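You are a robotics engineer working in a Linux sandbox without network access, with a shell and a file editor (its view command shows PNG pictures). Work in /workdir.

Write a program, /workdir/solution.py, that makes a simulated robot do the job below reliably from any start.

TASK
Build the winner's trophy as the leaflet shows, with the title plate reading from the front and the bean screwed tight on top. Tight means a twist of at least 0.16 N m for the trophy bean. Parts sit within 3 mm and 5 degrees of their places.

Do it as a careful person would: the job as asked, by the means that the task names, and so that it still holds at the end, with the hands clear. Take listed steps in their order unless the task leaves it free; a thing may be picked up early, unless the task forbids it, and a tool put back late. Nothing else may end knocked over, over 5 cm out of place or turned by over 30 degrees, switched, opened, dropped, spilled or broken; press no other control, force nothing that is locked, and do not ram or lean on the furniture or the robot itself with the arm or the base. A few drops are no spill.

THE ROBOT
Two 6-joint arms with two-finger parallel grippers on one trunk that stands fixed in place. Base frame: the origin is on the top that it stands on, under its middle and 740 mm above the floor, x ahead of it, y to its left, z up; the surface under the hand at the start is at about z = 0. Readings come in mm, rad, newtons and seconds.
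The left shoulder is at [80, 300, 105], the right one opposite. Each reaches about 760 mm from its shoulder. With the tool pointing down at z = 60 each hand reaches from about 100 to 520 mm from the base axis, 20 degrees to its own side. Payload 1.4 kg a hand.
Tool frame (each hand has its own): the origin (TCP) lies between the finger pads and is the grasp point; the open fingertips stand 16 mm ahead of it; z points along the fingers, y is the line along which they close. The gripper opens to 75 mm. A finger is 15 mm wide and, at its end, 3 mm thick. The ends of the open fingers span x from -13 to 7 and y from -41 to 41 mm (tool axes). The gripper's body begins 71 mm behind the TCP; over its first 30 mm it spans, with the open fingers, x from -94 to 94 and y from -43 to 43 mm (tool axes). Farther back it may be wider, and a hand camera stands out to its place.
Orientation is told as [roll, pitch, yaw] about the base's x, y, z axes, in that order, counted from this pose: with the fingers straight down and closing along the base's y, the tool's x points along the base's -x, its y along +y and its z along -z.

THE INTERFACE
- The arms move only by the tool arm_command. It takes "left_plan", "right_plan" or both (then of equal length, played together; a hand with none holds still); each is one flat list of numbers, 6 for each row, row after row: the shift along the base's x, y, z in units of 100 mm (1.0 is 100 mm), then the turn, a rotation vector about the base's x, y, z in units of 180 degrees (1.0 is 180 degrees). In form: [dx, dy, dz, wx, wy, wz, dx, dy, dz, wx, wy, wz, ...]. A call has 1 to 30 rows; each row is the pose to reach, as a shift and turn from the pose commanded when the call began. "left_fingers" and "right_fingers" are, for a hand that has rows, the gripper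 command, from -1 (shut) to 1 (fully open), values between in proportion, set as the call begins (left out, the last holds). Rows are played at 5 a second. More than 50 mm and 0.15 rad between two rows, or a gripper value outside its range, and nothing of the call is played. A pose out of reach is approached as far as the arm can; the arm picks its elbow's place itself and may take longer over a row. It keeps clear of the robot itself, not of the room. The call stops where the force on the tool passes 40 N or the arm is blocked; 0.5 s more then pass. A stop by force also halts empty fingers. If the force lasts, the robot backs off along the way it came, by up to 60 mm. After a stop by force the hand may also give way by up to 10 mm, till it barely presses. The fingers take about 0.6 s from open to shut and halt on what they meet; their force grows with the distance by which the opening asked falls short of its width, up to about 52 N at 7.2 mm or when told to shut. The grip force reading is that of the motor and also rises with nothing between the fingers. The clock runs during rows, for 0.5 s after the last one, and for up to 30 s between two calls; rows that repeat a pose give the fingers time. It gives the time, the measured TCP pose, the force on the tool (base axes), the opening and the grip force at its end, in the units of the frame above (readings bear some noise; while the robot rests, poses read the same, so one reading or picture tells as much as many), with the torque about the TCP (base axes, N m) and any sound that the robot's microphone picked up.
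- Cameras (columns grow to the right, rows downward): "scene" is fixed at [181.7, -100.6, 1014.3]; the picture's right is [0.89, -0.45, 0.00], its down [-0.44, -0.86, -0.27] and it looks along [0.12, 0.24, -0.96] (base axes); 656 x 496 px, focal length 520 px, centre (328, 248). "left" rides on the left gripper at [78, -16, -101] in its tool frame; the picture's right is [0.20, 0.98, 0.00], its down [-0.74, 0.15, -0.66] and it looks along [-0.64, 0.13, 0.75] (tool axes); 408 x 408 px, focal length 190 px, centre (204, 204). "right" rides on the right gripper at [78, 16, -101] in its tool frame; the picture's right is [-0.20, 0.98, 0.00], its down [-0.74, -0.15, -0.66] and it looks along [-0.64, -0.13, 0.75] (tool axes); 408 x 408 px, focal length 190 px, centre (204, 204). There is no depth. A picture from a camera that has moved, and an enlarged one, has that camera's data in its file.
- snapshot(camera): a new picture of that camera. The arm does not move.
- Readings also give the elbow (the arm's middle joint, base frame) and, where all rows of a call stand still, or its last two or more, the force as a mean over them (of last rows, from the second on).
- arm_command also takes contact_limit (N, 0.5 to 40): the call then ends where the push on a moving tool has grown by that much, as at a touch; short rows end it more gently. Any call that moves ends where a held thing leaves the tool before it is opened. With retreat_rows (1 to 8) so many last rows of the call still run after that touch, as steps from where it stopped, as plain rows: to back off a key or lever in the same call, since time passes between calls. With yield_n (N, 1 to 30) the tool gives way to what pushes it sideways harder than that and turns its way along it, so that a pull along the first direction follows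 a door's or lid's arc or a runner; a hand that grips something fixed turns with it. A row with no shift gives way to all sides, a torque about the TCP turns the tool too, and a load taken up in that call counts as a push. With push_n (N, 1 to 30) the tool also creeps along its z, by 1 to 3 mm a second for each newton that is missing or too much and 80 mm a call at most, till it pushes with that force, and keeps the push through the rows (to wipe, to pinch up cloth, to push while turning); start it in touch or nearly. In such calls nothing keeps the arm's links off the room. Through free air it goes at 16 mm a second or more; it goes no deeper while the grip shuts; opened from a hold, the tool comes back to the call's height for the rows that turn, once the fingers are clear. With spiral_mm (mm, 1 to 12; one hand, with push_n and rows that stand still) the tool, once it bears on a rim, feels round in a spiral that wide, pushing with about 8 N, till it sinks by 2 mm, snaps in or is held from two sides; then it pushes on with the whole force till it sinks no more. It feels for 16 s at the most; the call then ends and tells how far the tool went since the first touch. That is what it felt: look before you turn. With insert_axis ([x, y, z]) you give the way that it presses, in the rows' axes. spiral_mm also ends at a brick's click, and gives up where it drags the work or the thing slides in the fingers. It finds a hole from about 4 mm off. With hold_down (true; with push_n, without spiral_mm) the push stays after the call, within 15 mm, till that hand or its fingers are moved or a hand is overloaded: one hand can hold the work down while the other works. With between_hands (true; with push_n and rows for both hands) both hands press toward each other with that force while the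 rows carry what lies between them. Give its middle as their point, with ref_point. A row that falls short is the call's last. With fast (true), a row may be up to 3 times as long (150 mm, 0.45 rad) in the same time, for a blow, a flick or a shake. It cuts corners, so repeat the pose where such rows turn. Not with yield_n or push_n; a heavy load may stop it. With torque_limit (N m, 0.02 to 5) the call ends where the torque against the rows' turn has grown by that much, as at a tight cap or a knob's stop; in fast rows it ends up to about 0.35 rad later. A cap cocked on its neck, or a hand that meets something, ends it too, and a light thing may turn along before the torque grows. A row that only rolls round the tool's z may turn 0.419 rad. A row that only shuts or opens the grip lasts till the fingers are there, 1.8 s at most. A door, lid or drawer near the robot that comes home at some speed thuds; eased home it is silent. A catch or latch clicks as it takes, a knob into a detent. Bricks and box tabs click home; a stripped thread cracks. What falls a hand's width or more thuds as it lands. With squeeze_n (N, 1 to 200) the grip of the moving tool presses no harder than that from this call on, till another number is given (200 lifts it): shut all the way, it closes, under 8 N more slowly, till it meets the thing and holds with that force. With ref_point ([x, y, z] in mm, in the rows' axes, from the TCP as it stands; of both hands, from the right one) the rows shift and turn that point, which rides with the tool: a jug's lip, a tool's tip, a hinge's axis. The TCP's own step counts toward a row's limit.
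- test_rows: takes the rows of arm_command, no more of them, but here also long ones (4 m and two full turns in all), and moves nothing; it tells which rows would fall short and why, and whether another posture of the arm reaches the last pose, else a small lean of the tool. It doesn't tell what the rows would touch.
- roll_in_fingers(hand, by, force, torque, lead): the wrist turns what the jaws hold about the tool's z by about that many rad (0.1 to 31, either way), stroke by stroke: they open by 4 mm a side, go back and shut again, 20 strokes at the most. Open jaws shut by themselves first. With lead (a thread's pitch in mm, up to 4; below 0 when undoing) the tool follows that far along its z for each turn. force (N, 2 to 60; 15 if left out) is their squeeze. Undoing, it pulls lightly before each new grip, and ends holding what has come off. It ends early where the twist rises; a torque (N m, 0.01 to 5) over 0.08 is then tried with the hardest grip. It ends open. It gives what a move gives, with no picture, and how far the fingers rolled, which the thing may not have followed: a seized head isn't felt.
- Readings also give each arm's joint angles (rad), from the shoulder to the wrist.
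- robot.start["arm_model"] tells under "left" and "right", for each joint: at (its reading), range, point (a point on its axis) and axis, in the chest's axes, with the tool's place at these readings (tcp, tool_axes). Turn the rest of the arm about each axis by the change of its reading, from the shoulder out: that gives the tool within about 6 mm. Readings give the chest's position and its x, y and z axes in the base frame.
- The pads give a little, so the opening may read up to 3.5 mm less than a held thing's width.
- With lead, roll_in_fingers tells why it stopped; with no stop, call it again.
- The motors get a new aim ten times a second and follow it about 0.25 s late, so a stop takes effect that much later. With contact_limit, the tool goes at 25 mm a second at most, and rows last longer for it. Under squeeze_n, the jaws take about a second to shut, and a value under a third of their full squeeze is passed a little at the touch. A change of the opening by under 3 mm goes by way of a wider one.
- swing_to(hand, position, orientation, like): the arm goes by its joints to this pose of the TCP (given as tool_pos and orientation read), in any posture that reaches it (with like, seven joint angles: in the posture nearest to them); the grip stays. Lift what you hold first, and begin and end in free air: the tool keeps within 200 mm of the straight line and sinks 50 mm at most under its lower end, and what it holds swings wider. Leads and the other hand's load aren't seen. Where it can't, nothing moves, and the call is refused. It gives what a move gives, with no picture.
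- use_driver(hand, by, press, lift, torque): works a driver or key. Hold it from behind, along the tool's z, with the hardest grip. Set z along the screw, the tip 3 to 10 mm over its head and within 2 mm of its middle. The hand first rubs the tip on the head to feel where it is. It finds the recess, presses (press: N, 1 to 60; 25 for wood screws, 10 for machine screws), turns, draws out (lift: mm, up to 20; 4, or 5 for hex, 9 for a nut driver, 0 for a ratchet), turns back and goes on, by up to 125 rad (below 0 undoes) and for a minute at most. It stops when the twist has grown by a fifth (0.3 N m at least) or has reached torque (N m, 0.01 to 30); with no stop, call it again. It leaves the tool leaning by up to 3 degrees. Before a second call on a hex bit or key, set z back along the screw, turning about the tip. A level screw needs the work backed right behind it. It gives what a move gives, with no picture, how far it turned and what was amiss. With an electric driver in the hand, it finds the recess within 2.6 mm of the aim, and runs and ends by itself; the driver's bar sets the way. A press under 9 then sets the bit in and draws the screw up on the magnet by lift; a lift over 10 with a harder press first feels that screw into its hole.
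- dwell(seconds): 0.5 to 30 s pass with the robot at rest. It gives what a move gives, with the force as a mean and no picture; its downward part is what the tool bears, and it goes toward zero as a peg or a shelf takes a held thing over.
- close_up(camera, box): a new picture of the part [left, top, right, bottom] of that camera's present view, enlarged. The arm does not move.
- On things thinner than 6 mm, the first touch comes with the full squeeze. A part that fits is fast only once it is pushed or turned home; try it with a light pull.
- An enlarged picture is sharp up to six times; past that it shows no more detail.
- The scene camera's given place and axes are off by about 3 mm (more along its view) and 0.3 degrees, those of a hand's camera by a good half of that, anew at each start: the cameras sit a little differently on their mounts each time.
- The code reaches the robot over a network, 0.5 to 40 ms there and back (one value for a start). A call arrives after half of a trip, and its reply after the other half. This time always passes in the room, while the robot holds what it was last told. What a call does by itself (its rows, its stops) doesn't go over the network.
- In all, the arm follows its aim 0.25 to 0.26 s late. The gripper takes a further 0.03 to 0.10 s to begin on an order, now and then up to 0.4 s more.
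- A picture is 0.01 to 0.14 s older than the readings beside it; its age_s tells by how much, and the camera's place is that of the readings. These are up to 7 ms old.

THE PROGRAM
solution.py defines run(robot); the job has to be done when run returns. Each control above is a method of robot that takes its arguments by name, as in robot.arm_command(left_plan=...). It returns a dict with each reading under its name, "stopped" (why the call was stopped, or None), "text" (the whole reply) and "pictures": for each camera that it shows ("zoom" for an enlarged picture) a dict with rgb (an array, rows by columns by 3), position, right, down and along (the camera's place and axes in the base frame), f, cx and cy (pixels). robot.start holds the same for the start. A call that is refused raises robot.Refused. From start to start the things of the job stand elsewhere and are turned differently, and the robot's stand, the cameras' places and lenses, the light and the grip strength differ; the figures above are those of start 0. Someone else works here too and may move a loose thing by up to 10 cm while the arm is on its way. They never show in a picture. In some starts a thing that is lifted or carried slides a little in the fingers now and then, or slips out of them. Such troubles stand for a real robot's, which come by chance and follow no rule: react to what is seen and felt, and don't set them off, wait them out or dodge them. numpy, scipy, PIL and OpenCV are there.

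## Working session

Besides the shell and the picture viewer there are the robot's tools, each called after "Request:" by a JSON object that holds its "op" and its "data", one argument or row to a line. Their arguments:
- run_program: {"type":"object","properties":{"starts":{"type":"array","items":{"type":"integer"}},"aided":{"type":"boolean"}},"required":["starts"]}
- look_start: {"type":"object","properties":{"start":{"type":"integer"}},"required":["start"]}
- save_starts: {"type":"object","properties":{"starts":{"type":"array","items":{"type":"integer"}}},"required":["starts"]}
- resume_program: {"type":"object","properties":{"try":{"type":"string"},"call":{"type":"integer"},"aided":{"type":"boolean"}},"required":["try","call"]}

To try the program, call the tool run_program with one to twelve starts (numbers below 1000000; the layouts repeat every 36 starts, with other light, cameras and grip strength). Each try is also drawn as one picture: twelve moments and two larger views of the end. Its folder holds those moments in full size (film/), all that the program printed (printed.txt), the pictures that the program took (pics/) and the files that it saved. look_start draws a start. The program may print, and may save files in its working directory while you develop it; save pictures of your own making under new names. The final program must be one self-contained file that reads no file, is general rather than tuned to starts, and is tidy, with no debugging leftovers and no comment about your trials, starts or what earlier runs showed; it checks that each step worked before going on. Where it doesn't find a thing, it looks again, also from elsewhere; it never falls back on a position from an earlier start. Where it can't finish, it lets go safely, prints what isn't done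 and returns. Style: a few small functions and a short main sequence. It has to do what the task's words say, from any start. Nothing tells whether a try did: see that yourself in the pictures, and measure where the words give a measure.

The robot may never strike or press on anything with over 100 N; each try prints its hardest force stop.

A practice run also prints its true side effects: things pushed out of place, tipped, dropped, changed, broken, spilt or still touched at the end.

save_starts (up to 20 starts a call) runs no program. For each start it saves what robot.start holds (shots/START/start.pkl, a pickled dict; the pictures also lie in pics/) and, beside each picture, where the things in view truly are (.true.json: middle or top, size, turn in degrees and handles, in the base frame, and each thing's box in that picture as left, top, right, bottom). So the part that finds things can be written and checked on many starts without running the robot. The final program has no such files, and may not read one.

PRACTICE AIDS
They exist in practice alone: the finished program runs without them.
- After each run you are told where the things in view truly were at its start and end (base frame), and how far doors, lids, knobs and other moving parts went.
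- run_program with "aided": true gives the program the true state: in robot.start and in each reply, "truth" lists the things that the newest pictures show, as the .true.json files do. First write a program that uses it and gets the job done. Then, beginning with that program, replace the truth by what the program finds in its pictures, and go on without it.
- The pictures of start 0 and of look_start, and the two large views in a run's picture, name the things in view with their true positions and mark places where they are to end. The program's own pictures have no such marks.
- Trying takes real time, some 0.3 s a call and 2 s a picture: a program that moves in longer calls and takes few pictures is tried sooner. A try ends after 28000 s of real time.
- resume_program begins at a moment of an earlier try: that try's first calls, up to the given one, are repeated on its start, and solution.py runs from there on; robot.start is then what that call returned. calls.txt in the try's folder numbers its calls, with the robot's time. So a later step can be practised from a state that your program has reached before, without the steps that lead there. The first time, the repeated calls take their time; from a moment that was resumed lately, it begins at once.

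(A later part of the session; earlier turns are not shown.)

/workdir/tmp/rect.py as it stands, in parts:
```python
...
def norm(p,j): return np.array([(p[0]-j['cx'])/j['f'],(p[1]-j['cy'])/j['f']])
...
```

```bash
cd /workdir; d=$(ls -d runs/*start35 | tail -1); cat $d/printed.txt | cut -c1-600; ls $d/pics | grep png; cat $d/calls.txt
```

```text
move 9 1.2873458862304688 [] [-0.3  2.2 -2. ] [0.34 0.72 0.6 ]
move 1 0.4318404197692871 [] [-0.5 -0.5  0.6] [0.22 0.08 0.02]
time: 3.1
left_tool_pos: [397.5, 294.8, 115.9]
left_orientation: [-0.01, 0.01, 0.002]
left_contact_force: [-1.0, 0.1, 1.1]
left_moment: [-0.01, -0.02, 0.0]
left_opening: 75.0
left_grip_force: 0.1
left_joint angles: [0.009, 0.438, 0.0, 1.328, 1.386, 1.56, 0.01]
left_elbow: [191.9, 299.0, 344.0]
right_tool_pos: [329.5, -340.5, 120.6]
right_orientation: [0.001, 0.004, -0.977]
right_contact_force: [2.9, -0.5, 1.4]
right_moment: [0.04, 0.08, 0.02]
right_opening: 75.0
right_grip_force: 0.0
right_joint angles: [-0.258, 0.124, 0.0, 1.712, 1.307, 1.567, 0.719]
right_elbow: [111.0, -313.0, 367.2]
right joints allow a turn about the tool's z of: [1.222, -2.967]
chest position: [-0.0, 0.1, 105.0]
chest axes: [[1.0, 0.0, 0.0], [0.0, 1.0, 0.0], [0.0, 0.0, 1.0]]
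0.8934652805328369
move 14 1.6832633018493652 [] [ 2.2 -4.   0.1] [ 0.56 -0.12 -1.63]
move 1 0.9885592460632324 [] [-0.6  2.3 -0.3] [0.3  0.07 0.44]
time: 7.2
left_tool_pos: [397.5, 294.8, 115.9]
left_orientation: [-0.01, 0.01, 0.002]
left_contact_force: [0.0, -0.7, 0.7]
left_moment: [0.01, 0.01, -0.03]
left_opening: 75.0
left_grip_force: 0.1
left_joint angles: [0.009, 0.438, 0.0, 1.328, 1.386, 1.56, 0.01]
left_elbow: [191.9, 299.0, 344.0]
right_tool_pos: [329.4, -337.7, 119.7]
right_orientation: [0.005, -0.002, 0.601]
right_contact_force: [3.0, -0.4, 2.9]
right_moment: [0.07, 0.02, -0.08]
right_opening: 75.0
right_grip_force: 0.0
right_joint angles: [-0.045, 0.131, 0.0, 1.707, 1.306, 1.566, -0.646]
right_elbow: [114.1, -302.0, 367.1]
right joints allow a turn about the tool's z of: [2.793, -1.396]
chest position: [-0.0, 0.1, 105.0]
chest axes: [[1.0, 0.0, 0.0], [0.0, 1.0, 0.0], [0.0, 0.0, 1.0]]
0.5848040580749512
move 20 2.3721683025360107 [] [0.7 1.7 0.1] [-0.11  0.72  1.28]
move 1 0.9692378044128418 [] [-1.3 -0.4  0.1] [-0.06  0.3   0.19]
time: 12.8
left_tool_pos: [397.5, 294.8, 115.9]
left_orientation: [-0.01, 0.01, 0.002]
left_contact_force: [-1.3, -0.4, 0.4]
left_moment: [-0.02, 0.01, 0.01]
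left_opening: 75.0
left_grip_force: 0.1
left_joint angles: [0.009, 0.438, 0.0, 1.328, 1.386, 1.56, 0.01]
left_elbow: [191.9, 299.0, 344.0]
right_tool_pos: [328.7, -340.4, 120.1]
right_orientation: [-0.005, -0.002, -1.742]
right_contact_force: [4.4, -0.8, 1.5]
right_moment: [0.01, 0.03, 0.03]
right_opening: 75.0
right_grip_force: 0.1
right_joint angles: [-0.309, 0.012, 0.0, 1.833, 1.302, 1.574, 1.435]
right_elbow: [82.1, -307.0, 369.0]
right joints allow a turn about the tool's z of: [0.524, -3.665]
chest position: [-0.0, 0.1, 105.0]
chest axes: [[1.0, 0.0, 0.0], [0.0, 1.0, 0.0], [0.0, 0.0, 1.0]]
0.5935041904449463
dict_keys(['stopped', 'text', 'time', 'left_tool_pos', 'left_orientation', 'left_contact_force', 'left_moment', 'left_opening', 'left_grip_force', 'left_joint angles', 'left_elbow', 'right_tool_pos', 'right_orientation', 'right_contact_force', 'right_moment', 'right_opening', 'right_grip_force', 'right_joint angles', 'right_elbow', "right joints allow a turn about the tool's z of", 'chest position', 'chest axes', 'pictures'])
{'stopped': None, 'text': 'right hand would fall short: row 1 (row 1: joint 4 at its end (1 is at the shoulder); short by 61.0 mm and 0.0 rad; no clear posture reaches the last pose from here; it does with the tool turned by [-0.052, -0.262, 0.0] rad about the base axes)', 'right hand would fall short': 'row 1 (row 1: joint 4 at its end (1 is at the shoulder); short by 61.0 mm and 0.0 rad; no clear posture reaches the last pose from here; it does with the tool turned by [-0.052, -0.262, 0.0] rad about the base axes)', 'pictures': {}}
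{'stopped': None, 'text': 'taken', 'taken': ''}
{'stopped': None, 'text': 'time: 14.0\nleft_tool_pos: [397.5, 294.8, 115.9]\nleft_orientation: [-0.01, 0.01, 0.002]\nleft_contact_force: [0.1, 1.0, -0.2]\nleft_mean force: [0.01, 0.08, -0.22]\nleft_moment: [0.01, 0.02, -0.02]\nleft_opening: 75.0\nleft_grip_force: 0.0\nleft_joint angles: [0.009, 0.438, 0.0, 1.328, 1.386, 1.56, 0.01]\nleft_elbow: [191.9, 299.0, 344.0]\nright_tool_pos: [328.6, -340.4, 120.0]\nright_orientation: [-0.005, -0.002, -1.742]\nright_contact_force: [2.9, -0.6, 0.4]\nright_mean force: [3.34, -0.52, 1.52]\nright_moment: [0.02, 0.07, 0.01]\nright_opening: 75.0\nright_grip_f
000_left.png
000_right.png
000_scene.png
003_zoom.png
007_zoom.png
011_zoom.png
013_left.png
1 2.4 s arm_command
2 3.1 s arm_command
3 3.1 s close_up
4 6.5 s arm_command
5 7.2 s arm_command
6 7.3 s close_up
7 12.1 s arm_command
8 12.8 s arm_command
9 12.8 s close_up
10 12.9 s test_rows
11 12.9 s snapshot
12 14.0 s dwell
```

```bash
cd /workdir; python3 -c "
import cv2,numpy as np
d='runs/005_start35/pics/'
ims=[cv2.imread(d+n+'_zoom.png') for n in ('003','007','011')]
im=np.hstack([i[:,80:600] for i in ims]); im=(255*(im/255.)**0.55).astype(np.uint8)
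cv2.imwrite('tmp/a.png',im)"
```

```text
(no output)
```

View /workdir/tmp/a.png

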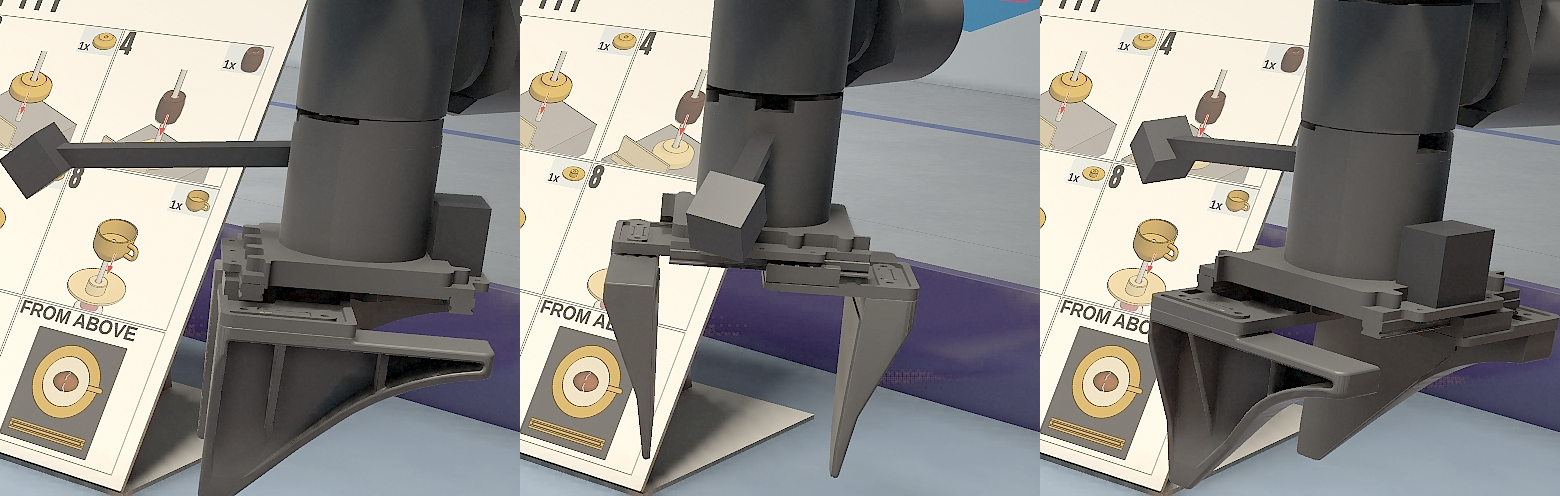

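```bash
cd /workdir; cat > tmp/kin.py <<'EOF'
import numpy as np, pickle
from scipy.spatial.transform import Rotation as Rot
np.set_printoptions(precision=2,suppress=True,linewidth=160)
for s in (35,6,30,11):
  st=pickle.load(open(f'shots/{s}/start.pkl','rb'))
  for h in ('left','right'):
    m=st['arm_model'][h]; J=[0,1,3,4,5,6]
    def fk(q):
        R=np.eye(3);t=np.zeros(3);P=[];A=[]
        for j in J:
            p=np.array(m['point'][j]);a=np.array(m['axis'][j]);a=a/np.linalg.norm(a)
            P.append(R@p+t);A.append(R@a)
            Rj=Rot.from_rotvec(a*(q[j]-m['at'][j])).as_matrix()
            t=t+R@(p-Rj@p);R=R@Rj
        return R@m['tcp']+t,R@np.array(m['tool_axes']).T,np.array(P),np.array(A)
    p,R,P,A=fk([0,0,0,np.pi/2,0,np.pi/2,0])
    if s==35: print(h,p,R,P,A,sep='\n')
    print(s,h,st[h+'_tool_pos'],st[h+'_orientation'],st['chest position'],p)
    if s==35 and h=='right':
        for q,pp in (([-0.258, 0.124, 0.0, 1.712, 1.307, 1.567, 0.719],[329.5, -340.5, 120.6]),([-0.309, 0.012, 0.0, 1.833, 1.302, 1.574, 1.435],[328.7, -340.4, 120.1]),([-0.045, 0.131, 0.0, 1.707, 1.306, 1.566, -0.646],[329.4, -337.7, 119.7])):
            print('err',fk(q)[0]+[0,0,105]-pp)
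    c=st['pictures'][h]; Rt=Rot.from_euler('xyz',st[h+'_orientation']).as_matrix()@np.diag([-1,1,-1])
    print('  cam',Rt.T@(c['position']-st[h+'_tool_pos']),Rt.T@c['along']*100,Rt.T@c['right']*100,c['f'],c['rgb'].shape)
import collections
print([ (round(pickle.load(open(f'shots/{s}/start.pkl','rb'))['pictures']['left']['f']), pickle.load(open(f'shots/{s}/start.pkl','rb'))['pictures']['left']['rgb'].shape[0]) for s in range(36)])
print([ tuple(np.round(pickle.load(open(f'shots/{s}/start.pkl','rb'))[h+'_tool_pos']).astype(int).tolist()) for s in range(36) for h in ('left','right') if abs(pickle.load(open(f'shots/{s}/start.pkl','rb'))[h+'_tool_pos'][0]-399)>5])
EOF
python3 tmp/kin.py
```

```text
left
[565.22 299.99 280.13]
[[ 0.  0.  1.]
 [ 0.  1. -0.]
 [-1.  0.  0.]]
[[ 60.   300.   -40.9 ]
 [ 80.   299.97   0.  ]
 [ 79.92 300.01 264.04]
 [324.94 300.02 324.04]
 [398.94 300.04 363.61]
 [434.25 299.95 324.07]]
[[ 0.  0. -1.]
 [ 0.  1.  0.]
 [ 0.  1. -0.]
 [ 0.  1. -0.]
 [-0. -0.  1.]
 [-1.  0. -0.]]
35 left [397.5, 295.0, 115.9] [-0.01, 0.01, 0.002] [-0.0, 0.1, 105.0] [565.22 299.99 280.13]
  cam [  77.84  -15.85 -100.17] [-64.35  13.24  75.38] [20.14 97.95 -0.01] 190.3 (408, 408, 3)
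right
[ 565.29 -300.06  280.06]
[[ 0.  0.  1.]
 [-0.  1. -0.]
 [-1.  0.  0.]]
[[  60.   -300.    -40.9 ]
 [  80.   -299.96    0.  ]
 [  79.97 -299.99  264.  ]
 [ 324.99 -300.01  324.04]
 [ 398.94 -300.01  363.57]
 [ 434.31 -300.02  324.04]]
[[ 0.  0.  1.]
 [ 0.  1.  0.]
 [ 0.  1.  0.]
 [ 0.  1.  0.]
 [ 0. -0. -1.]
 [ 1. -0.  0.]]
35 right [398.8, -295.2, 121.0] [0.009, 0.019, -0.005] [-0.0, 0.1, 105.0] [ 565.29 -300.06  280.06]
err [ 0.42 -0.15 -0.04]
err [-0.33 -0.1  -0.07]
err [ 0.12 -0.2  -0.08]
  cam [  77.23   17.64 -101.3 ] [-64.3  -13.46  75.38] [-20.48  97.88   0.02] 190.3 (408, 408, 3)
6 left [398.0, 294.8, 129.9] [-0.01, 0.007, 0.002] [0.0, -0.1, 105.0] [565.3  299.96 280.05]
  cam [  78.04  -15.75 -100.4 ] [-64.34  13.44  75.36] [20.37 97.91 -0.07] 190.3 (408, 408, 3)
6 right [394.1, -294.1, 129.6] [0.012, 0.023, -0.003] [0.0, -0.1, 105.0] [ 565.21 -299.97  280.03]
  cam [  77.2    17.49 -101.25] [-64.36 -13.17  75.4 ] [-20.2   97.94  -0.14] 190.3 (408, 408, 3)
30 left [160.4, 540.7, 126.9] [0.005, 0.005, 0.002] [-0.0, 0.1, 105.0] [565.3  300.05 280.05]
  cam [  77.64  -16.14 -100.3 ] [-64.28  13.34  75.45] [20.34 97.91  0.02] 190.3 (408, 408, 3)
30 right [397.4, -294.3, 122.0] [0.012, 0.013, -0.005] [-0.0, 0.1, 105.0] [ 565.28 -300.03  279.99]
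  cam [  76.8    16.94 -101.21] [-64.25 -13.38  75.46] [-20.23  97.93   0.14] 190.3 (408, 408, 3)
11 left [393.3, 294.8, 119.8] [-0.009, 0.028, 0.002] [0.0, -0.1, 104.7] [565.29 299.94 280.14]
  cam [  77.47  -16.05 -100.03] [-64.37  13.33  75.36] [20.25 97.92 -0.02] 190.3 (408, 408, 3)
11 right [397.1, -299.2, 124.2] [-0.014, 0.028, -0.009] [0.0, -0.1, 104.7] [ 565.31 -300.08  280.14]
  cam [  78.21   14.5  -101.36] [-64.28 -13.28  75.44] [-20.3   97.91  -0.08] 190.3 (408, 408, 3)
[(190, 408), (190, 408), (190, 408), (190, 408), (190, 408), (190, 408), (190, 408), (190, 408), (190, 408), (190, 408), (190, 408), (190, 408), (190, 408), (190, 408), (190, 408), (190, 408), (190, 408), (190, 408), (190, 408), (190, 408), (190, 408), (190, 408), (190, 408), (190, 408), (190, 408), (190, 408), (190, 408), (190, 408), (190, 408), (190, 408), (190, 408), (190, 408), (190, 408), (190, 408), (190, 408), (190, 408)]
[(394, 295, 125), (393, 295, 120), (393, 295, 121), (392, 295, 120), (394, -294, 126), (392, 295, 118), (392, 295, 118), (160, 541, 127)]
```

```bash
cd /workdir; mkdir -p dev; cat > dev/base.py <<'EOF'
import numpy as np, time, pickle, cv2
from scipy.spatial.transform import Rotation as Rot
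np.set_printoptions(precision=2,suppress=True,linewidth=160)
R0=np.diag([-1.,1,-1]); REF=np.array([[0,0,1.],[0,1,0],[-1,0,0]])
BASE={'left':np.array([60.,300,105]),'right':np.array([60.,-300,105])}
LO=np.array([-2.58,-1.536,0.035,-1.536,-1.536,-2.06]); HI=np.array([2.58,2.06,3.054,1.536,1.536,2.06])
def rx(a): c,s=np.cos(a),np.sin(a); return np.array([[1,0,0],[0,c,-s],[0,s,c]])
def ry(a): c,s=np.cos(a),np.sin(a); return np.array([[c,0,s],[0,1,0],[-s,0,c]])
def rz(a): c,s=np.cos(a),np.sin(a); return np.array([[c,-s,0],[s,c,0],[0,0,1]])
def fk(h,q,all=False):
    R=rz(q[0]); s=BASE[h]+R@[20,0,0]; R=R@ry(q[1]); e=s+R@[0,0,264]; R=R@ry(q[2]-np.pi/2); j4=e+R@[245,0,60]
    R=R@ry(q[3]); w=j4+R@[74,0,0]; R=R@rz(q[4])@rx(q[5])@REF
    p=w+R@[44,0,166.3]
    return (p,R,s,e,j4,w) if all else (p,R)
def ik(h,p,R):
    w=p-R@[44,0,166.3]-BASE[h]; a1=np.arctan2(w[1],w[0])
    phi,a5,a6=Rot.from_matrix(rz(-a1)@R@REF.T).as_euler('YZX')
    x=np.hypot(w[0],w[1])-20-74*np.cos(phi); z=w[2]+74*np.sin(phi); d=np.hypot(x,z); L=np.hypot(245,60)
    c=(264**2+d*d-L*L)/(2*264*d)
    if abs(c)>1: return None
    a2=np.arctan2(x,z)-np.arccos(c)
    a3=np.pi-np.arccos((264**2+L*L-d*d)/(2*264*L))+np.arctan2(60,245)
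    return np.array([a1,a2,a3,phi-a2-a3+np.pi/2,a5,a6])
def ok(q,m=0.03): return q is not None and (q>LO+m).all() and (q<HI-m).all()
def frame(az,tilt): return rz(np.radians(az))@ry(-np.radians(tilt))@R0
def pose(r,h): return np.array(r[h+'_tool_pos']), Rot.from_euler('xyz',r[h+'_orientation']).as_matrix()@R0
def proj(c,P):
    q=np.array(P,float)-c['position']; return np.stack([q@c['right'],q@c['down']],-1)/(q@c['along'])[...,None]*c['f']+[c['cx'],c['cy']]
class Bot:
    def __init__(s,robot): s.robot=robot; s.r=robot.start; s.log=[]
    def pose(s,h): return pose(s.r,h)
    def q(s,h): return ik(h,*s.pose(h))
    def play(s,h,poses,fingers=None,**kw):
        for i in range(0,len(poses),30):
            p0,R0_=s.pose(h) if i==0 else poses[i-1]
            rows=np.concatenate([np.r_[(p-p0)/100,Rot.from_matrix(R@R0_.T).as_rotvec()/np.pi] for p,R in poses[i:i+30]])
            if fingers is not None: kw[h+'_fingers']=fingers
            s.r=s.robot.arm_command(**{h+'_plan':rows.tolist()},**kw)
            if s.r['stopped']: print('STOPPED',s.r['stopped']); break
    def jmove(s,h,p,R,**kw):
        q0=s.q(h); q1=ik(h,np.array(p,float),R); assert ok(q1,0),(q1)
        n=1
        while True:
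            P=[fk(h,q0+(q1-q0)*i/n) for i in range(n+1)]
            if all(np.linalg.norm(a[0]-b[0])<40 and Rot.from_matrix(a[1]@b[1].T).magnitude()<0.13 for a,b in zip(P,P[1:])): break
            n+=1
        s.play(h,P[1:],**kw)
    def line(s,h,p,R=None,step=30,hold=0,**kw):
        p0,Ra=s.pose(h); R=Ra if R is None else R; d=np.array(p)-p0; w=Rot.from_matrix(R@Ra.T).as_rotvec()
        n=int(max(np.linalg.norm(d)/step,np.linalg.norm(w)/0.12))+1
        P=[(p0+d*(i+1)/n,Rot.from_rotvec(w*(i+1)/n).as_matrix()@Ra) for i in range(n)]
        s.play(h,P+P[-1:]*hold,**kw)
    def snap(s,cam,tag=None,box=None):
        r=s.robot.snapshot(camera=cam) if box is None else s.robot.close_up(camera=cam,box=[int(v) for v in box])
        c=r['pictures'][cam if box is None else 'zoom']
        s.log.append(dict(tag=tag,cam=cam,pic=c,r={k:v for k,v in s.r.items() if k!='pictures'},truth=r.get('truth')))
        return c
    def zoom(s,cam,P,half,tag=None,c=None):
        c=c or s.snap(cam,tag); u=proj(c,P); n=c['f']*half/((np.array(P)-c['position'])@c['along'])
        H,W=c['rgb'].shape[:2]; u=np.clip(u,n,[W-n,H-n])
        return s.snap(cam,tag,[u[0]-n,u[1]-n,u[0]+n,u[1]+n])
    def save(s): pickle.dump(s.log,open('log.pkl','wb'))
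EOF
cat > dev/e1.py <<'EOF'
def run(robot):
    b=Bot(robot); T={t['name']:t for t in robot.start['truth']} if isinstance(robot.start['truth'],list) else robot.start['truth']
    print(str(robot.start['truth'])[:300])
    pl=np.array([290.,0,40]); rng=np.random.default_rng(1)
    for h,sg in (('left',1),('right',-1)):
        b.jmove(h,[350,sg*300,330],frame(0,45))
    sc=b.snap('scene','scene')
    b.zoom('scene',[290,0,60],110,'scene',sc)
    for h,sg in (('left',1),('right',-1)):
        n=0
        while n<12:
            az=-sg*rng.uniform(-10,110); tilt=rng.uniform(5,40); dist=rng.uniform(300,420)
            R=frame(az,tilt); al=R@[-0.644,0.134*sg,0.754]
            cam=pl-al*dist+[0,0,rng.uniform(0,160)]; p=cam-R@[78,-16*sg,-101]
            if p[2]<140 or (p[2]<260 and np.hypot(*(p-pl)[:2])<170) or p[0]>400 or p[0]<150 or not ok(ik(h,p,R),0.1): continue
            u=proj(dict(position=cam,along=al,right=R@[0.2*sg,0.98,0],down=R@[-0.74,0.15*sg,-0.66],f=190,cx=204,cy=204),pl)
            if not(60<u[1]<170): continue
            q0,q1=b.q(h),ik(h,p,R)
            if any((lambda a:a[2]<130 or (a[2]<260 and np.hypot(*(a-pl)[:2])<150))(fk(h,q0+(q1-q0)*t)[0]) for t in np.linspace(0,1,20)): continue
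            b.jmove(h,p,R); b.r=robot.dwell(seconds=0.5)
            print(h,az,tilt,p,b.pose(h)[0]-p,np.degrees(b.q(h)))
            b.zoom(h,pl+[0,0,40],170,h+str(n)); n+=1
        b.line(h,b.pose(h)[0]+[0,0,0]); b.jmove(h,[350,sg*300,330],frame(0,45))
    b.save()
EOF
cat dev/base.py dev/e1.py > solution.py
```

```text
(no output)
```

Request:
{"op": "run_program", "data": {
  "starts": [7,43,24],
  "aided": true
}}

```text
start 7: the program ran to its end; ended at 67 s after 104 calls; force stops 0; side effects: none; picture: runs/006_start7/film.png
truly, at the start (base frame, mm): title plate middle [377.0, 216.0, 26.0], turned -114.0 degrees; trophy foot middle [176.0, -218.0, 9.0], turned 23.0 degrees; trophy column middle [127.0, -123.0, 17.0], turned 46.0 degrees; trophy collar middle [438.0, -124.0, 6.0], turned -103.0 degrees; trophy stem middle [227.0, 171.0, 10.0], turned -156.0 degrees; trophy saucer middle [142.0, -15.0, 10.0], turned -56.0 degrees; trophy cup middle [430.0, 41.0, 19.0], turned -57.0 degrees; trophy lid middle [157.0, -496.0, 9.0], turned -1.0 degrees; trophy bean middle [333.0, -289.0, 29.0], turned 165.0 degrees; plate rest middle [377.0, 216.0, 9.0], turned -114.0 degrees; trophy plinth middle [290.0, 0.0, 105.0], turned -90.0 degrees; leaflet middle [635.0, 0.0, 133.0], turned -90.0 degrees
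truly, at the end (base frame, mm): title plate middle [377.0, 216.0, 26.0], turned -114.0 degrees; trophy foot middle [176.0, -218.0, 9.0], turned 23.0 degrees; trophy column middle [127.0, -123.0, 17.0], turned 46.0 degrees; trophy collar middle [438.0, -124.0, 6.0], turned -103.0 degrees; trophy stem middle [227.0, 171.0, 10.0], turned -156.0 degrees; trophy saucer middle [142.0, -15.0, 10.0], turned -56.0 degrees; trophy cup middle [430.0, 41.0, 19.0], turned -57.0 degrees; trophy lid middle [157.0, -496.0, 9.0], turned -1.0 degrees; trophy bean middle [333.0, -289.0, 29.0], turned 165.0 degrees; plate rest middle [377.0, 216.0, 9.0], turned -114.0 degrees; trophy plinth middle [290.0, 0.0, 105.0], turned -90.0 degrees
3.17  56.47]
left -75.3150654348021 39.992690026108114 [213.54 181.9  162.9 ] [ 0.06 -1.2   0.4 ] [-18.83 -35.42 124.36  65.71 -33.25  49.18]
left -70.96017527706198 32.747249899367404 [210.72 153.   145.83] [-1.32  0.3   0.27] [-36.07 -31.96 125.24  58.71 -18.21  30.7 ]
left -59.3191150530335 27.846825544031397 [158.51 161.25 234.02] [-0.11 -0.25 -3.62] [-53.17 -30.86 102.94  80.69  -3.04   5.55]
left -66.69330548361677 33.94882758247433 [163.61 206.06 206.75] [ 1.29 -0.36  3.65] [-28.42 -41.79 112.86  80.57 -19.45  32.61]
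left -54.05352708030118 35.25151346143477 [166.95 126.5  183.18] [-2.55  1.3   1.72] [-59.76 -36.85 119.78  61.55   2.36  -4.43]
left -62.87202663281137 35.77671755439715 [157.87 186.61 186.81] [ 4.73 -2.41 -0.41] [-41.09 -45.9  121.47  70.06 -11.42  17.64]
left -63.135153931752356 37.07286092558106 [154.21 193.99 216.69] [-2.11  0.71 -6.89] [-36.44 -45.41 115.04  77.31 -16.01  22.03]
right 55.84415807756616 38.35970697797998 [ 164.72 -137.59  202.7 ] [-0.82 -2.51  4.  ] [ 57.85 -40.35 117.01  64.33  -1.23   0.88]
right 77.92874128918822 38.8111735086393 [ 211.52 -213.67  148.98] [3.18 0.67 1.12] [  8.43 -34.51 125.48  72.06  35.12 -63.87]
right 84.88922628752239 37.46911408950658 [ 246.71 -183.23  215.03] [-2.81  0.23 -6.53] [ 15.38 -19.79 103.88  81.34  35.43 -64.52]
right 92.97982856589448 37.16644650087897 [ 274.33 -170.88  144.28] [-0.23 -2.12  6.02] [ 16.2  -12.53 111.68  71.14  35.48 -73.2 ]
right 56.36455434185807 29.21040210296415 [ 153.79 -150.81  193.74] [ 0.81  5.71 -0.94] [ 58.42 -34.75 114.82  70.19  -0.1    1.07]
right 56.861525205536054 24.47159059410823 [ 172.27 -131.27  232.5 ] [-0.77 -2.93 -5.2 ] [ 56.19 -23.02  99.32  79.29  -0.07  -0.23]
right 74.35859160754018 32.78669468567974 [ 218.48 -160.75  238.31] [ 0.32 -0.45 -0.91] [ 31.73 -22.66  97.92  80.03  20.96 -37.39]
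right 51.54023440700819 31.36901621839924 [ 154.7  -126.87  247.73] [-0.8   0.17  0.47] [ 64.76 -26.69  97.65  78.85  -6.53  10.39]
right 81.58900023185161 37.562448871643426 [ 225.14 -218.48  164.15] [ 4.36 -1.02  7.25] [  4.74 -27.63 117.01  79.12  36.9  -72.94]
right 78.63613294821828 36.278947531730836 [ 229.83 -169.07  195.84] [-7.73 -0.83 -6.34] [ 23.06 -26.81 112.77  72.52  30.66 -49.07]
right 69.40209744651193 32.534999238634725 [ 203.28 -156.8   170.34] [4.32 2.6  4.06] [ 37.08 -30.87 118.06  64.54  16.6  -28.61]
right 71.28626556367307 30.065553107815713 [ 209.62 -156.62  222.64] [-1.42  0.12 -3.44] [ 36.97 -25.51 103.85  75.73  16.27 -29.96]

start 43: the program ran to its end; ended at 65 s after 104 calls; force stops 0; side effects: none; picture: runs/006_start43/film.png
truly, at the start (base frame, mm): title plate middle [377.0, 216.0, 26.0], turned -114.0 degrees; trophy foot middle [176.0, -218.0, 9.0], turned 23.0 degrees; trophy column middle [127.0, -123.0, 17.0], turned 46.0 degrees; trophy collar middle [438.0, -124.0, 6.0], turned -103.0 degrees; trophy stem middle [227.0, 171.0, 10.0], turned -156.0 degrees; trophy saucer middle [142.0, -15.0, 10.0], turned -56.0 degrees; trophy cup middle [430.0, 41.0, 19.0], turned -57.0 degrees; trophy lid middle [157.0, -496.0, 9.0], turned -1.0 degrees; trophy bean middle [333.0, -289.0, 29.0], turned 165.0 degrees; plate rest middle [377.0, 216.0, 9.0], turned -114.0 degrees; trophy plinth middle [290.0, 0.0, 105.0], turned -90.0 degrees; leaflet middle [635.0, 0.0, 133.0], turned -90.0 degrees
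truly, at the end (base frame, mm): title plate middle [377.0, 216.0, 26.0], turned -114.0 degrees; trophy foot middle [176.0, -218.0, 9.0], turned 23.0 degrees; trophy column middle [127.0, -123.0, 17.0], turned 46.0 degrees; trophy collar middle [438.0, -124.0, 6.0], turned -103.0 degrees; trophy stem middle [227.0, 171.0, 10.0], turned -156.0 degrees; trophy saucer middle [142.0, -15.0, 10.0], turned -56.0 degrees; trophy cup middle [430.0, 41.0, 19.0], turned -57.0 degrees; trophy lid middle [157.0, -496.0, 9.0], turned -1.0 degrees; trophy bean middle [333.0, -289.0, 29.0], turned 165.0 degrees; plate rest middle [377.0, 216.0, 9.0], turned -114.0 degrees; trophy plinth middle [290.0, 0.0, 105.0], turned -90.0 degrees
.59 -33.21  56.44]
left -75.3150654348021 39.992690026108114 [213.54 181.9  162.9 ] [ 1.86  0.6  -1.9 ] [-18.27 -34.71 124.35  65.95 -33.24  50.25]
left -70.96017527706198 32.747249899367404 [210.72 153.   145.83] [ 0.38 -0.2   2.27] [-35.62 -32.01 125.    58.49 -18.52  30.47]
left -59.3191150530335 27.846825544031397 [158.51 161.25 234.02] [-0.11 -1.15 -6.82] [-53.   -30.8  103.67  80.23  -3.46   5.77]
left -66.69330548361677 33.94882758247433 [163.61 206.06 206.75] [2.99 0.64 4.15] [-27.61 -41.42 112.58  80.78 -19.7   33.34]
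left -54.05352708030118 35.25151346143477 [166.95 126.5  183.18] [-5.45  0.2   2.92] [-61.17 -36.93 119.55  61.81   3.26  -5.34]
left -62.87202663281137 35.77671755439715 [157.87 186.61 186.81] [ 3.93 -1.91 -0.91] [-40.44 -46.21 121.71  70.13 -12.17  18.07]
left -63.135153931752356 37.07286092558106 [154.21 193.99 216.69] [-2.31  0.71 -3.89] [-37.3  -45.33 114.31  77.53 -15.13  21.13]
right 55.84415807756616 38.35970697797998 [ 164.72 -137.59  202.7 ] [-3.52 -3.11  4.6 ] [ 58.62 -40.12 116.5   65.2   -1.58   1.49]
right 77.92874128918822 38.8111735086393 [ 211.52 -213.67  148.98] [3.58 1.17 1.82] [  8.32 -34.5  125.41  72.03  35.41 -63.94]
right 84.88922628752239 37.46911408950658 [ 246.71 -183.23  215.03] [-3.91 -0.67 -3.93] [ 15.07 -19.23 102.81  82.68  35.63 -64.66]
right 92.97982856589448 37.16644650087897 [ 274.33 -170.88  144.28] [0.27 0.28 3.72] [ 16.6  -13.38 113.06  69.21  35.6  -72.56]
right 56.36455434185807 29.21040210296415 [ 153.79 -150.81  193.74] [ 3.91  4.11 -3.74] [ 56.47 -34.72 115.42  69.8    1.24  -0.47]
right 56.861525205536054 24.47159059410823 [ 172.27 -131.27  232.5 ] [-4.07 -2.43 -1.7 ] [ 56.98 -22.73  98.2   80.35   0.    -0.13]
right 74.35859160754018 32.78669468567974 [ 218.48 -160.75  238.31] [ 2.32 -0.05 -2.61] [ 31.85 -22.22  97.99  79.71  20.44 -36.77]
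right 51.54023440700819 31.36901621839924 [ 154.7  -126.87  247.73] [-0.2   0.47  0.97] [ 64.89 -27.02  97.88  78.42  -6.88  10.55]
right 81.58900023185161 37.562448871643426 [ 225.14 -218.48  164.15] [ 1.76 -0.42  5.05] [  5.28 -28.13 117.69  78.88  36.58 -72.45]
right 78.63613294821828 36.278947531730836 [ 229.83 -169.07  195.84] [-6.33  1.97 -4.74] [ 23.95 -26.52 112.29  72.12  30.22 -48.8 ]
right 69.40209744651193 32.534999238634725 [ 203.28 -156.8   170.34] [5.22 0.6  4.16] [ 36.27 -31.41 118.43  64.35  16.91 -28.84]
right 71.28626556367307 30.065553107815713 [ 209.62 -156.62  222.64] [-0.82 -2.98 -3.84] [ 36.05 -25.32 103.68  76.45  16.67 -31.06]

start 24: the program ran to its end; ended at 65 s after 104 calls; force stops 0; side effects: none; picture: runs/006_start24/film.png
truly, at the start (base frame, mm): title plate middle [322.0, 157.0, 26.0], turned -74.0 degrees; trophy foot middle [439.0, -240.0, 9.0], turned -92.0 degrees; trophy column middle [243.0, 222.0, 17.0], turned -10.0 degrees; trophy collar middle [448.0, 88.0, 6.0], turned -136.0 degrees; trophy stem middle [171.0, 192.0, 10.0], turned -86.0 degrees; trophy saucer middle [127.0, -39.0, 10.0], turned 168.0 degrees; trophy cup middle [137.0, 74.0, 19.0], turned -153.0 degrees; trophy lid middle [224.0, -148.0, 9.0], turned 3.0 degrees; trophy bean middle [274.0, -223.0, 29.0], turned 114.0 degrees; plate rest middle [322.0, 157.0, 9.0], turned -74.0 degrees; trophy plinth middle [290.0, 0.0, 105.0], turned -90.0 degrees; leaflet middle [637.0, -62.0, 133.0], turned -84.0 degrees
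truly, at the end (base frame, mm): title plate middle [322.0, 157.0, 26.0], turned -74.0 degrees; trophy foot middle [439.0, -240.0, 9.0], turned -92.0 degrees; trophy column middle [243.0, 222.0, 17.0], turned -10.0 degrees; trophy collar middle [448.0, 88.0, 6.0], turned -136.0 degrees; trophy stem middle [171.0, 192.0, 10.0], turned -86.0 degrees; trophy saucer middle [127.0, -39.0, 10.0], turned 168.0 degrees; trophy cup middle [137.0, 74.0, 19.0], turned -153.0 degrees; trophy lid middle [224.0, -148.0, 9.0], turned 3.0 degrees; trophy bean middle [274.0, -223.0, 29.0], turned 114.0 degrees; plate rest middle [322.0, 157.0, 9.0], turned -74.0 degrees; trophy plinth middle [290.0, 0.0, 105.0], turned -90.0 degrees; leaflet middle [637.0, -62.0, 133.0], turned -84.0 degrees
.93 -33.62  57.18]
left -75.3150654348021 39.992690026108114 [213.54 181.9  162.9 ] [-0.04 -1.    0.7 ] [-18.69 -35.5  124.35  65.81 -33.41  49.5 ]
left -70.96017527706198 32.747249899367404 [210.72 153.   145.83] [-1.12  0.5   1.87] [-35.95 -32.   124.93  58.94 -18.24  30.61]
left -59.3191150530335 27.846825544031397 [158.51 161.25 234.02] [ 1.69  0.25 -5.12] [-52.39 -31.2  103.57  80.1   -3.46   6.38]
left -66.69330548361677 33.94882758247433 [163.61 206.06 206.75] [2.59 0.54 3.15] [-28.51 -41.73 112.93  80.37 -18.8   32.22]
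left -54.05352708030118 35.25151346143477 [166.95 126.5  183.18] [-8.05 -0.4   1.82] [-61.29 -37.19 119.89  61.71   2.51  -5.34]
left -62.87202663281137 35.77671755439715 [157.87 186.61 186.81] [ 7.33 -1.11 -0.31] [-39.9  -45.38 121.21  70.21 -11.77  18.36]
left -63.135153931752356 37.07286092558106 [154.21 193.99 216.69] [-1.61  1.61 -6.99] [-36.75 -45.42 115.    77.35 -15.37  21.92]
right 55.84415807756616 38.35970697797998 [ 164.72 -137.59  202.7 ] [2.68 0.19 4.2 ] [ 56.65 -39.23 116.53  63.97  -0.25   0.52]
right 77.92874128918822 38.8111735086393 [ 211.52 -213.67  148.98] [ 3.08 -1.33  0.72] [  7.54 -35.08 125.9   72.11  35.43 -64.72]
right 84.88922628752239 37.46911408950658 [ 246.71 -183.23  215.03] [-3.01  0.73 -5.33] [ 15.32 -19.23 103.21  82.09  35.74 -64.94]
right 92.97982856589448 37.16644650087897 [ 274.33 -170.88  144.28] [-0.83 -1.72  6.12] [ 16.14 -13.14 112.26  70.59  35.75 -73.04]
right 56.36455434185807 29.21040210296415 [ 153.79 -150.81  193.74] [ 0.51  5.81 -0.24] [ 58.16 -34.88 114.75  70.2    0.23   1.3 ]
right 56.861525205536054 24.47159059410823 [ 172.27 -131.27  232.5 ] [-3.47 -3.53 -5.5 ] [ 56.87 -22.82  99.11  79.99  -0.28  -0.02]
right 74.35859160754018 32.78669468567974 [ 218.48 -160.75  238.31] [ 1.42 -1.05 -1.91] [ 31.37 -22.24  97.81  80.28  21.16 -38.  ]
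right 51.54023440700819 31.36901621839924 [ 154.7  -126.87  247.73] [-0.5  -0.73  0.47] [ 64.96 -27.27  98.12  78.48  -7.11  10.85]
right 81.58900023185161 37.562448871643426 [ 225.14 -218.48  164.15] [3.56 1.28 5.25] [  5.79 -27.65 117.42  78.39  36.49 -71.38]
right 78.63613294821828 36.278947531730836 [ 229.83 -169.07  195.84] [-7.03 -0.13 -4.94] [ 23.64 -26.82 112.42  72.46  30.11 -49.31]
right 69.40209744651193 32.534999238634725 [ 203.28 -156.8   170.34] [5.12 1.6  4.66] [ 36.43 -31.07 118.11  64.52  17.01 -28.81]
right 71.28626556367307 30.065553107815713 [ 209.62 -156.62  222.64] [-0.62  0.62 -3.44] [ 36.92 -25.63 104.02  75.33  16.26 -29.76]
```

```bash
cd /workdir; ls runs; d=$(ls -d runs/*start7 | tail -1); cat $d/printed.txt | cut -c1-300; ls $d
```

```text
002_start1
003_start0
005_start35
006_start24
006_start43
006_start7
[{'name': 'title plate', 'centre': [377.0, 216.0, 26.0], 'size': [90.0, 3.0, 36.0], 'yaw': -114.0, 'tilt': 0, 'foot_top_z': [8.0, 44.0]}, {'name': 'trophy foot', 'centre': [176.0, -218.0, 9.0], 'size': [56.0, 56.0, 18.0], 'yaw': 23.0, 'tilt': 0, 'foot_top_z': [0.0, 18.0]}, {'name': 'trophy column', 
left -51.4185949640308 38.26622937140773 [154.02 127.93 222.08] [-0.72  2.37  0.92] [-66.85 -36.95 111.44  68.08   9.76 -12.13]
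left -86.60657997740117 38.72848054957398 [252.43 183.89 146.1 ] [ 1.77 -0.89  2.  ] [-14.25 -21.24 119.08  67.69 -36.28  67.59]
left -63.11400518737622 34.274194416976016 [178.98 157.67 181.34] [-2.08 -0.07 -1.54] [-43.49 -38.64 120.79  65.28 -12.12  16.28]
left -74.6154175324148 35.22606111891801 [215.8  169.59 217.99] [ 1.1   1.51 -3.89] [-27.33 -28.36 107.62  74.7  -24.45  41.16]
left -79.55708667367476 38.56786741328449 [227.23 186.69 162.1 ] [0.27 0.01 3.8 ] [-16.73 -29.04 119.52  69.84 -33.17  56.47]
left -75.3150654348021 39.992690026108114 [213.54 181.9  162.9 ] [ 0.06 -1.2   0.4 ] [-18.83 -35.42 124.36  65.71 -33.25  49.18]
left -70.96017527706198 32.747249899367404 [210.72 153.   145.83] [-1.32  0.3   0.27] [-36.07 -31.96 125.24  58.71 -18.21  30.7 ]
left -59.3191150530335 27.846825544031397 [158.51 161.25 234.02] [-0.11 -0.25 -3.62] [-53.17 -30.86 102.94  80.69  -3.04   5.55]
left -66.69330548361677 33.94882758247433 [163.61 206.06 206.75] [ 1.29 -0.36  3.65] [-28.42 -41.79 112.86  80.57 -19.45  32.61]
left -54.05352708030118 35.25151346143477 [166.95 126.5  183.18] [-2.55  1.3   1.72] [-59.76 -36.85 119.78  61.55   2.36  -4.43]
left -62.87202663281137 35.77671755439715 [157.87 186.61 186.81] [ 4.73 -2.41 -0.41] [-41.09 -45.9  121.47  70.06 -11.42  17.64]
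left -63.135153931752356 37.07286092558106 [154.21 193.99 216.69] [-2.11  0.71 -6.89] [-36.44 -45.41 115.04  77.31 -16.01  22.03]
right 55.84415807756616 38.35970697797998 [ 164.72 -137.59  202.7 ] [-0.82 -2.51  4.  ] [ 57.85 -40.35 117.01  64.33  -1.23   0.88]
right 77.92874128918822 38.8111735086393 [ 211.52 -213.67  148.98] [3.18 0.67 1.12] [  8.43 -34.51 125.48  72.06  35.12 -63.87]
right 84.88922628752239 37.46911408950658 [ 246.71 -183.23  215.03] [-2.81  0.23 -6.53] [ 15.38 -19.79 103.88  81.34  35.43 -64.52]
right 92.97982856589448 37.16644650087897 [ 274.33 -170.88  144.28] [-0.23 -2.12  6.02] [ 16.2  -12.53 111.68  71.14  35.48 -73.2 ]
right 56.36455434185807 29.21040210296415 [ 153.79 -150.81  193.74] [ 0.81  5.71 -0.94] [ 58.42 -34.75 114.82  70.19  -0.1    1.07]
right 56.861525205536054 24.47159059410823 [ 172.27 -131.27  232.5 ] [-0.77 -2.93 -5.2 ] [ 56.19 -23.02  99.32  79.29  -0.07  -0.23]
right 74.35859160754018 32.78669468567974 [ 218.48 -160.75  238.31] [ 0.32 -0.45 -0.91] [ 31.73 -22.66  97.92  80.03  20.96 -37.39]
right 51.54023440700819 31.36901621839924 [ 154.7  -126.87  247.73] [-0.8   0.17  0.47] [ 64.76 -26.69  97.65  78.85  -6.53  10.39]
right 81.58900023185161 37.562448871643426 [ 225.14 -218.48  164.15] [ 4.36 -1.02  7.25] [  4.74 -27.63 117.01  79.12  36.9  -72.94]
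right 78.63613294821828 36.278947531730836 [ 229.83 -169.07  195.84] [-7.73 -0.83 -6.34] [ 23.06 -26.81 112.77  72.52  30.66 -49.07]
right 69.40209744651193 32.534999238634725 [ 203.28 -156.8   170.34] [4.32 2.6  4.06] [ 37.08 -30.87 118.06  64.54  16.6  -28.61]
right 71.28626556367307 30.065553107815713 [ 209.62 -156.62  222.64] [-1.42  0.12 -3.44] [ 36.97 -25.51 103.85  75.73  16.27 -29.96]
calls.txt
film
film.png
log.pkl
pics
printed.txt
solution.py
```

```bash
cd /workdir; cat > dev/mont.py <<'EOF'
import cv2,numpy as np
def mont(ims,cols,name,size=None,gamma=0.8):
    ims=[cv2.resize(i,size,interpolation=cv2.INTER_AREA) if size else i for i in ims]
    H=max(i.shape[0] for i in ims);W=max(i.shape[1] for i in ims)
    rows=(len(ims)+cols-1)//cols; out=np.zeros((rows*H,cols*W,3),np.uint8)
    for k,i in enumerate(ims): out[k//cols*H:k//cols*H+i.shape[0],k%cols*W:k%cols*W+i.shape[1]]=i
    cv2.imwrite(name,(255*(out[...,::-1]/255.)**gamma).astype(np.uint8))
EOF
python3 -c "
import pickle,sys; sys.path.insert(0,'dev'); from mont import *
L=pickle.load(open('runs/006_start7/log.pkl','rb'))
print([(l['tag'],l['pic']['rgb'].shape[0],l['pic']['f']) for l in L[:6]])
mont([L[i]['pic']['rgb'][::-1,::-1] for i in (2,3,4,5,26,27,30,31)],4,'tmp/a.png')
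"
```

```text
[('scene', 496, 543.1), ('scene', 496, 2322.3), ('left0', 408, 190.3), ('left0', 408, 408.7), ('left1', 408, 190.3), ('left1', 408, 388.2)]
```

View /workdir/tmp/a.png

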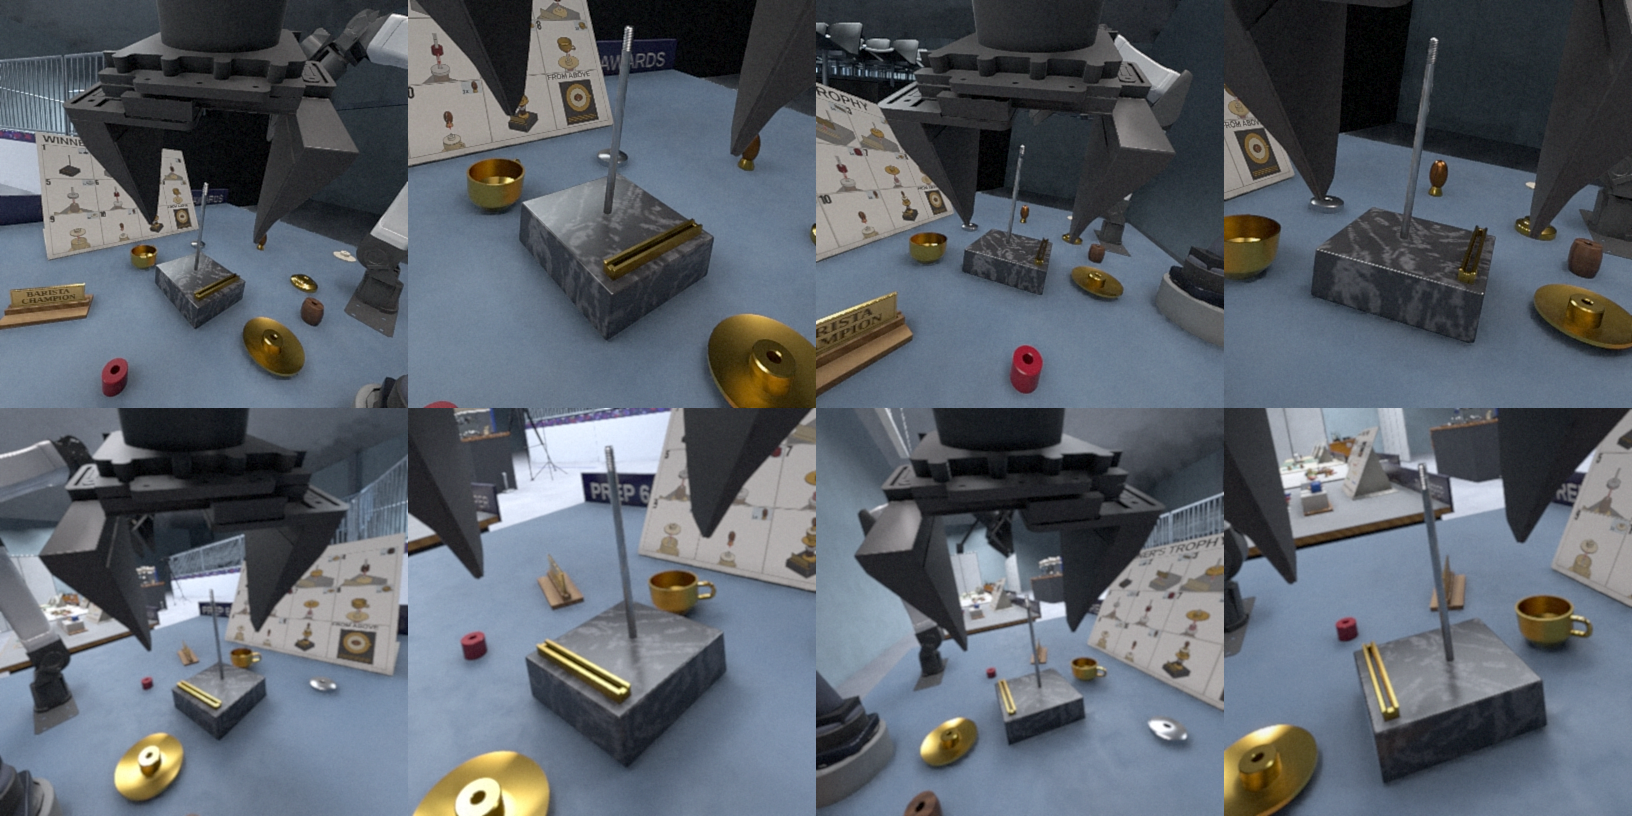

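```bash
cd /workdir; cat > dev/e2.py <<'EOF'
def run(robot):
    b=Bot(robot); T={t['name']:t for t in robot.start['truth']}
    for h,sg in (('left',1),('right',-1)):
        b.jmove(h,[300,sg*300,400],frame(0,70))
    sc=b.snap('scene','scene')
    for t in b.log[-1]['truth']: T[t['name']]=t
    pickle.dump(T,open('T.pkl','wb'))
    for n,t in T.items():
        if n in('leaflet','plate rest'): continue
        c=np.array(t['centre'])
        u=proj(sc,c)
        if not(20<u[0]<636 and 20<u[1]<476): continue
        if n=='trophy plinth':
            b.zoom('scene',c,115,n,sc)
            b.zoom('scene',c+[10,0,90],25,'tip',sc)
            b.zoom('scene',c+[-50,25,-60],35,'slot',sc)
            b.zoom('scene',c+[-50,-25,-60],35,'slot',sc)
        else: b.zoom('scene',c,max(t['size'])*0.6,n,sc)
    b.save()
EOF
cat dev/base.py dev/e2.py > solution.py
```

```text
(no output)
```

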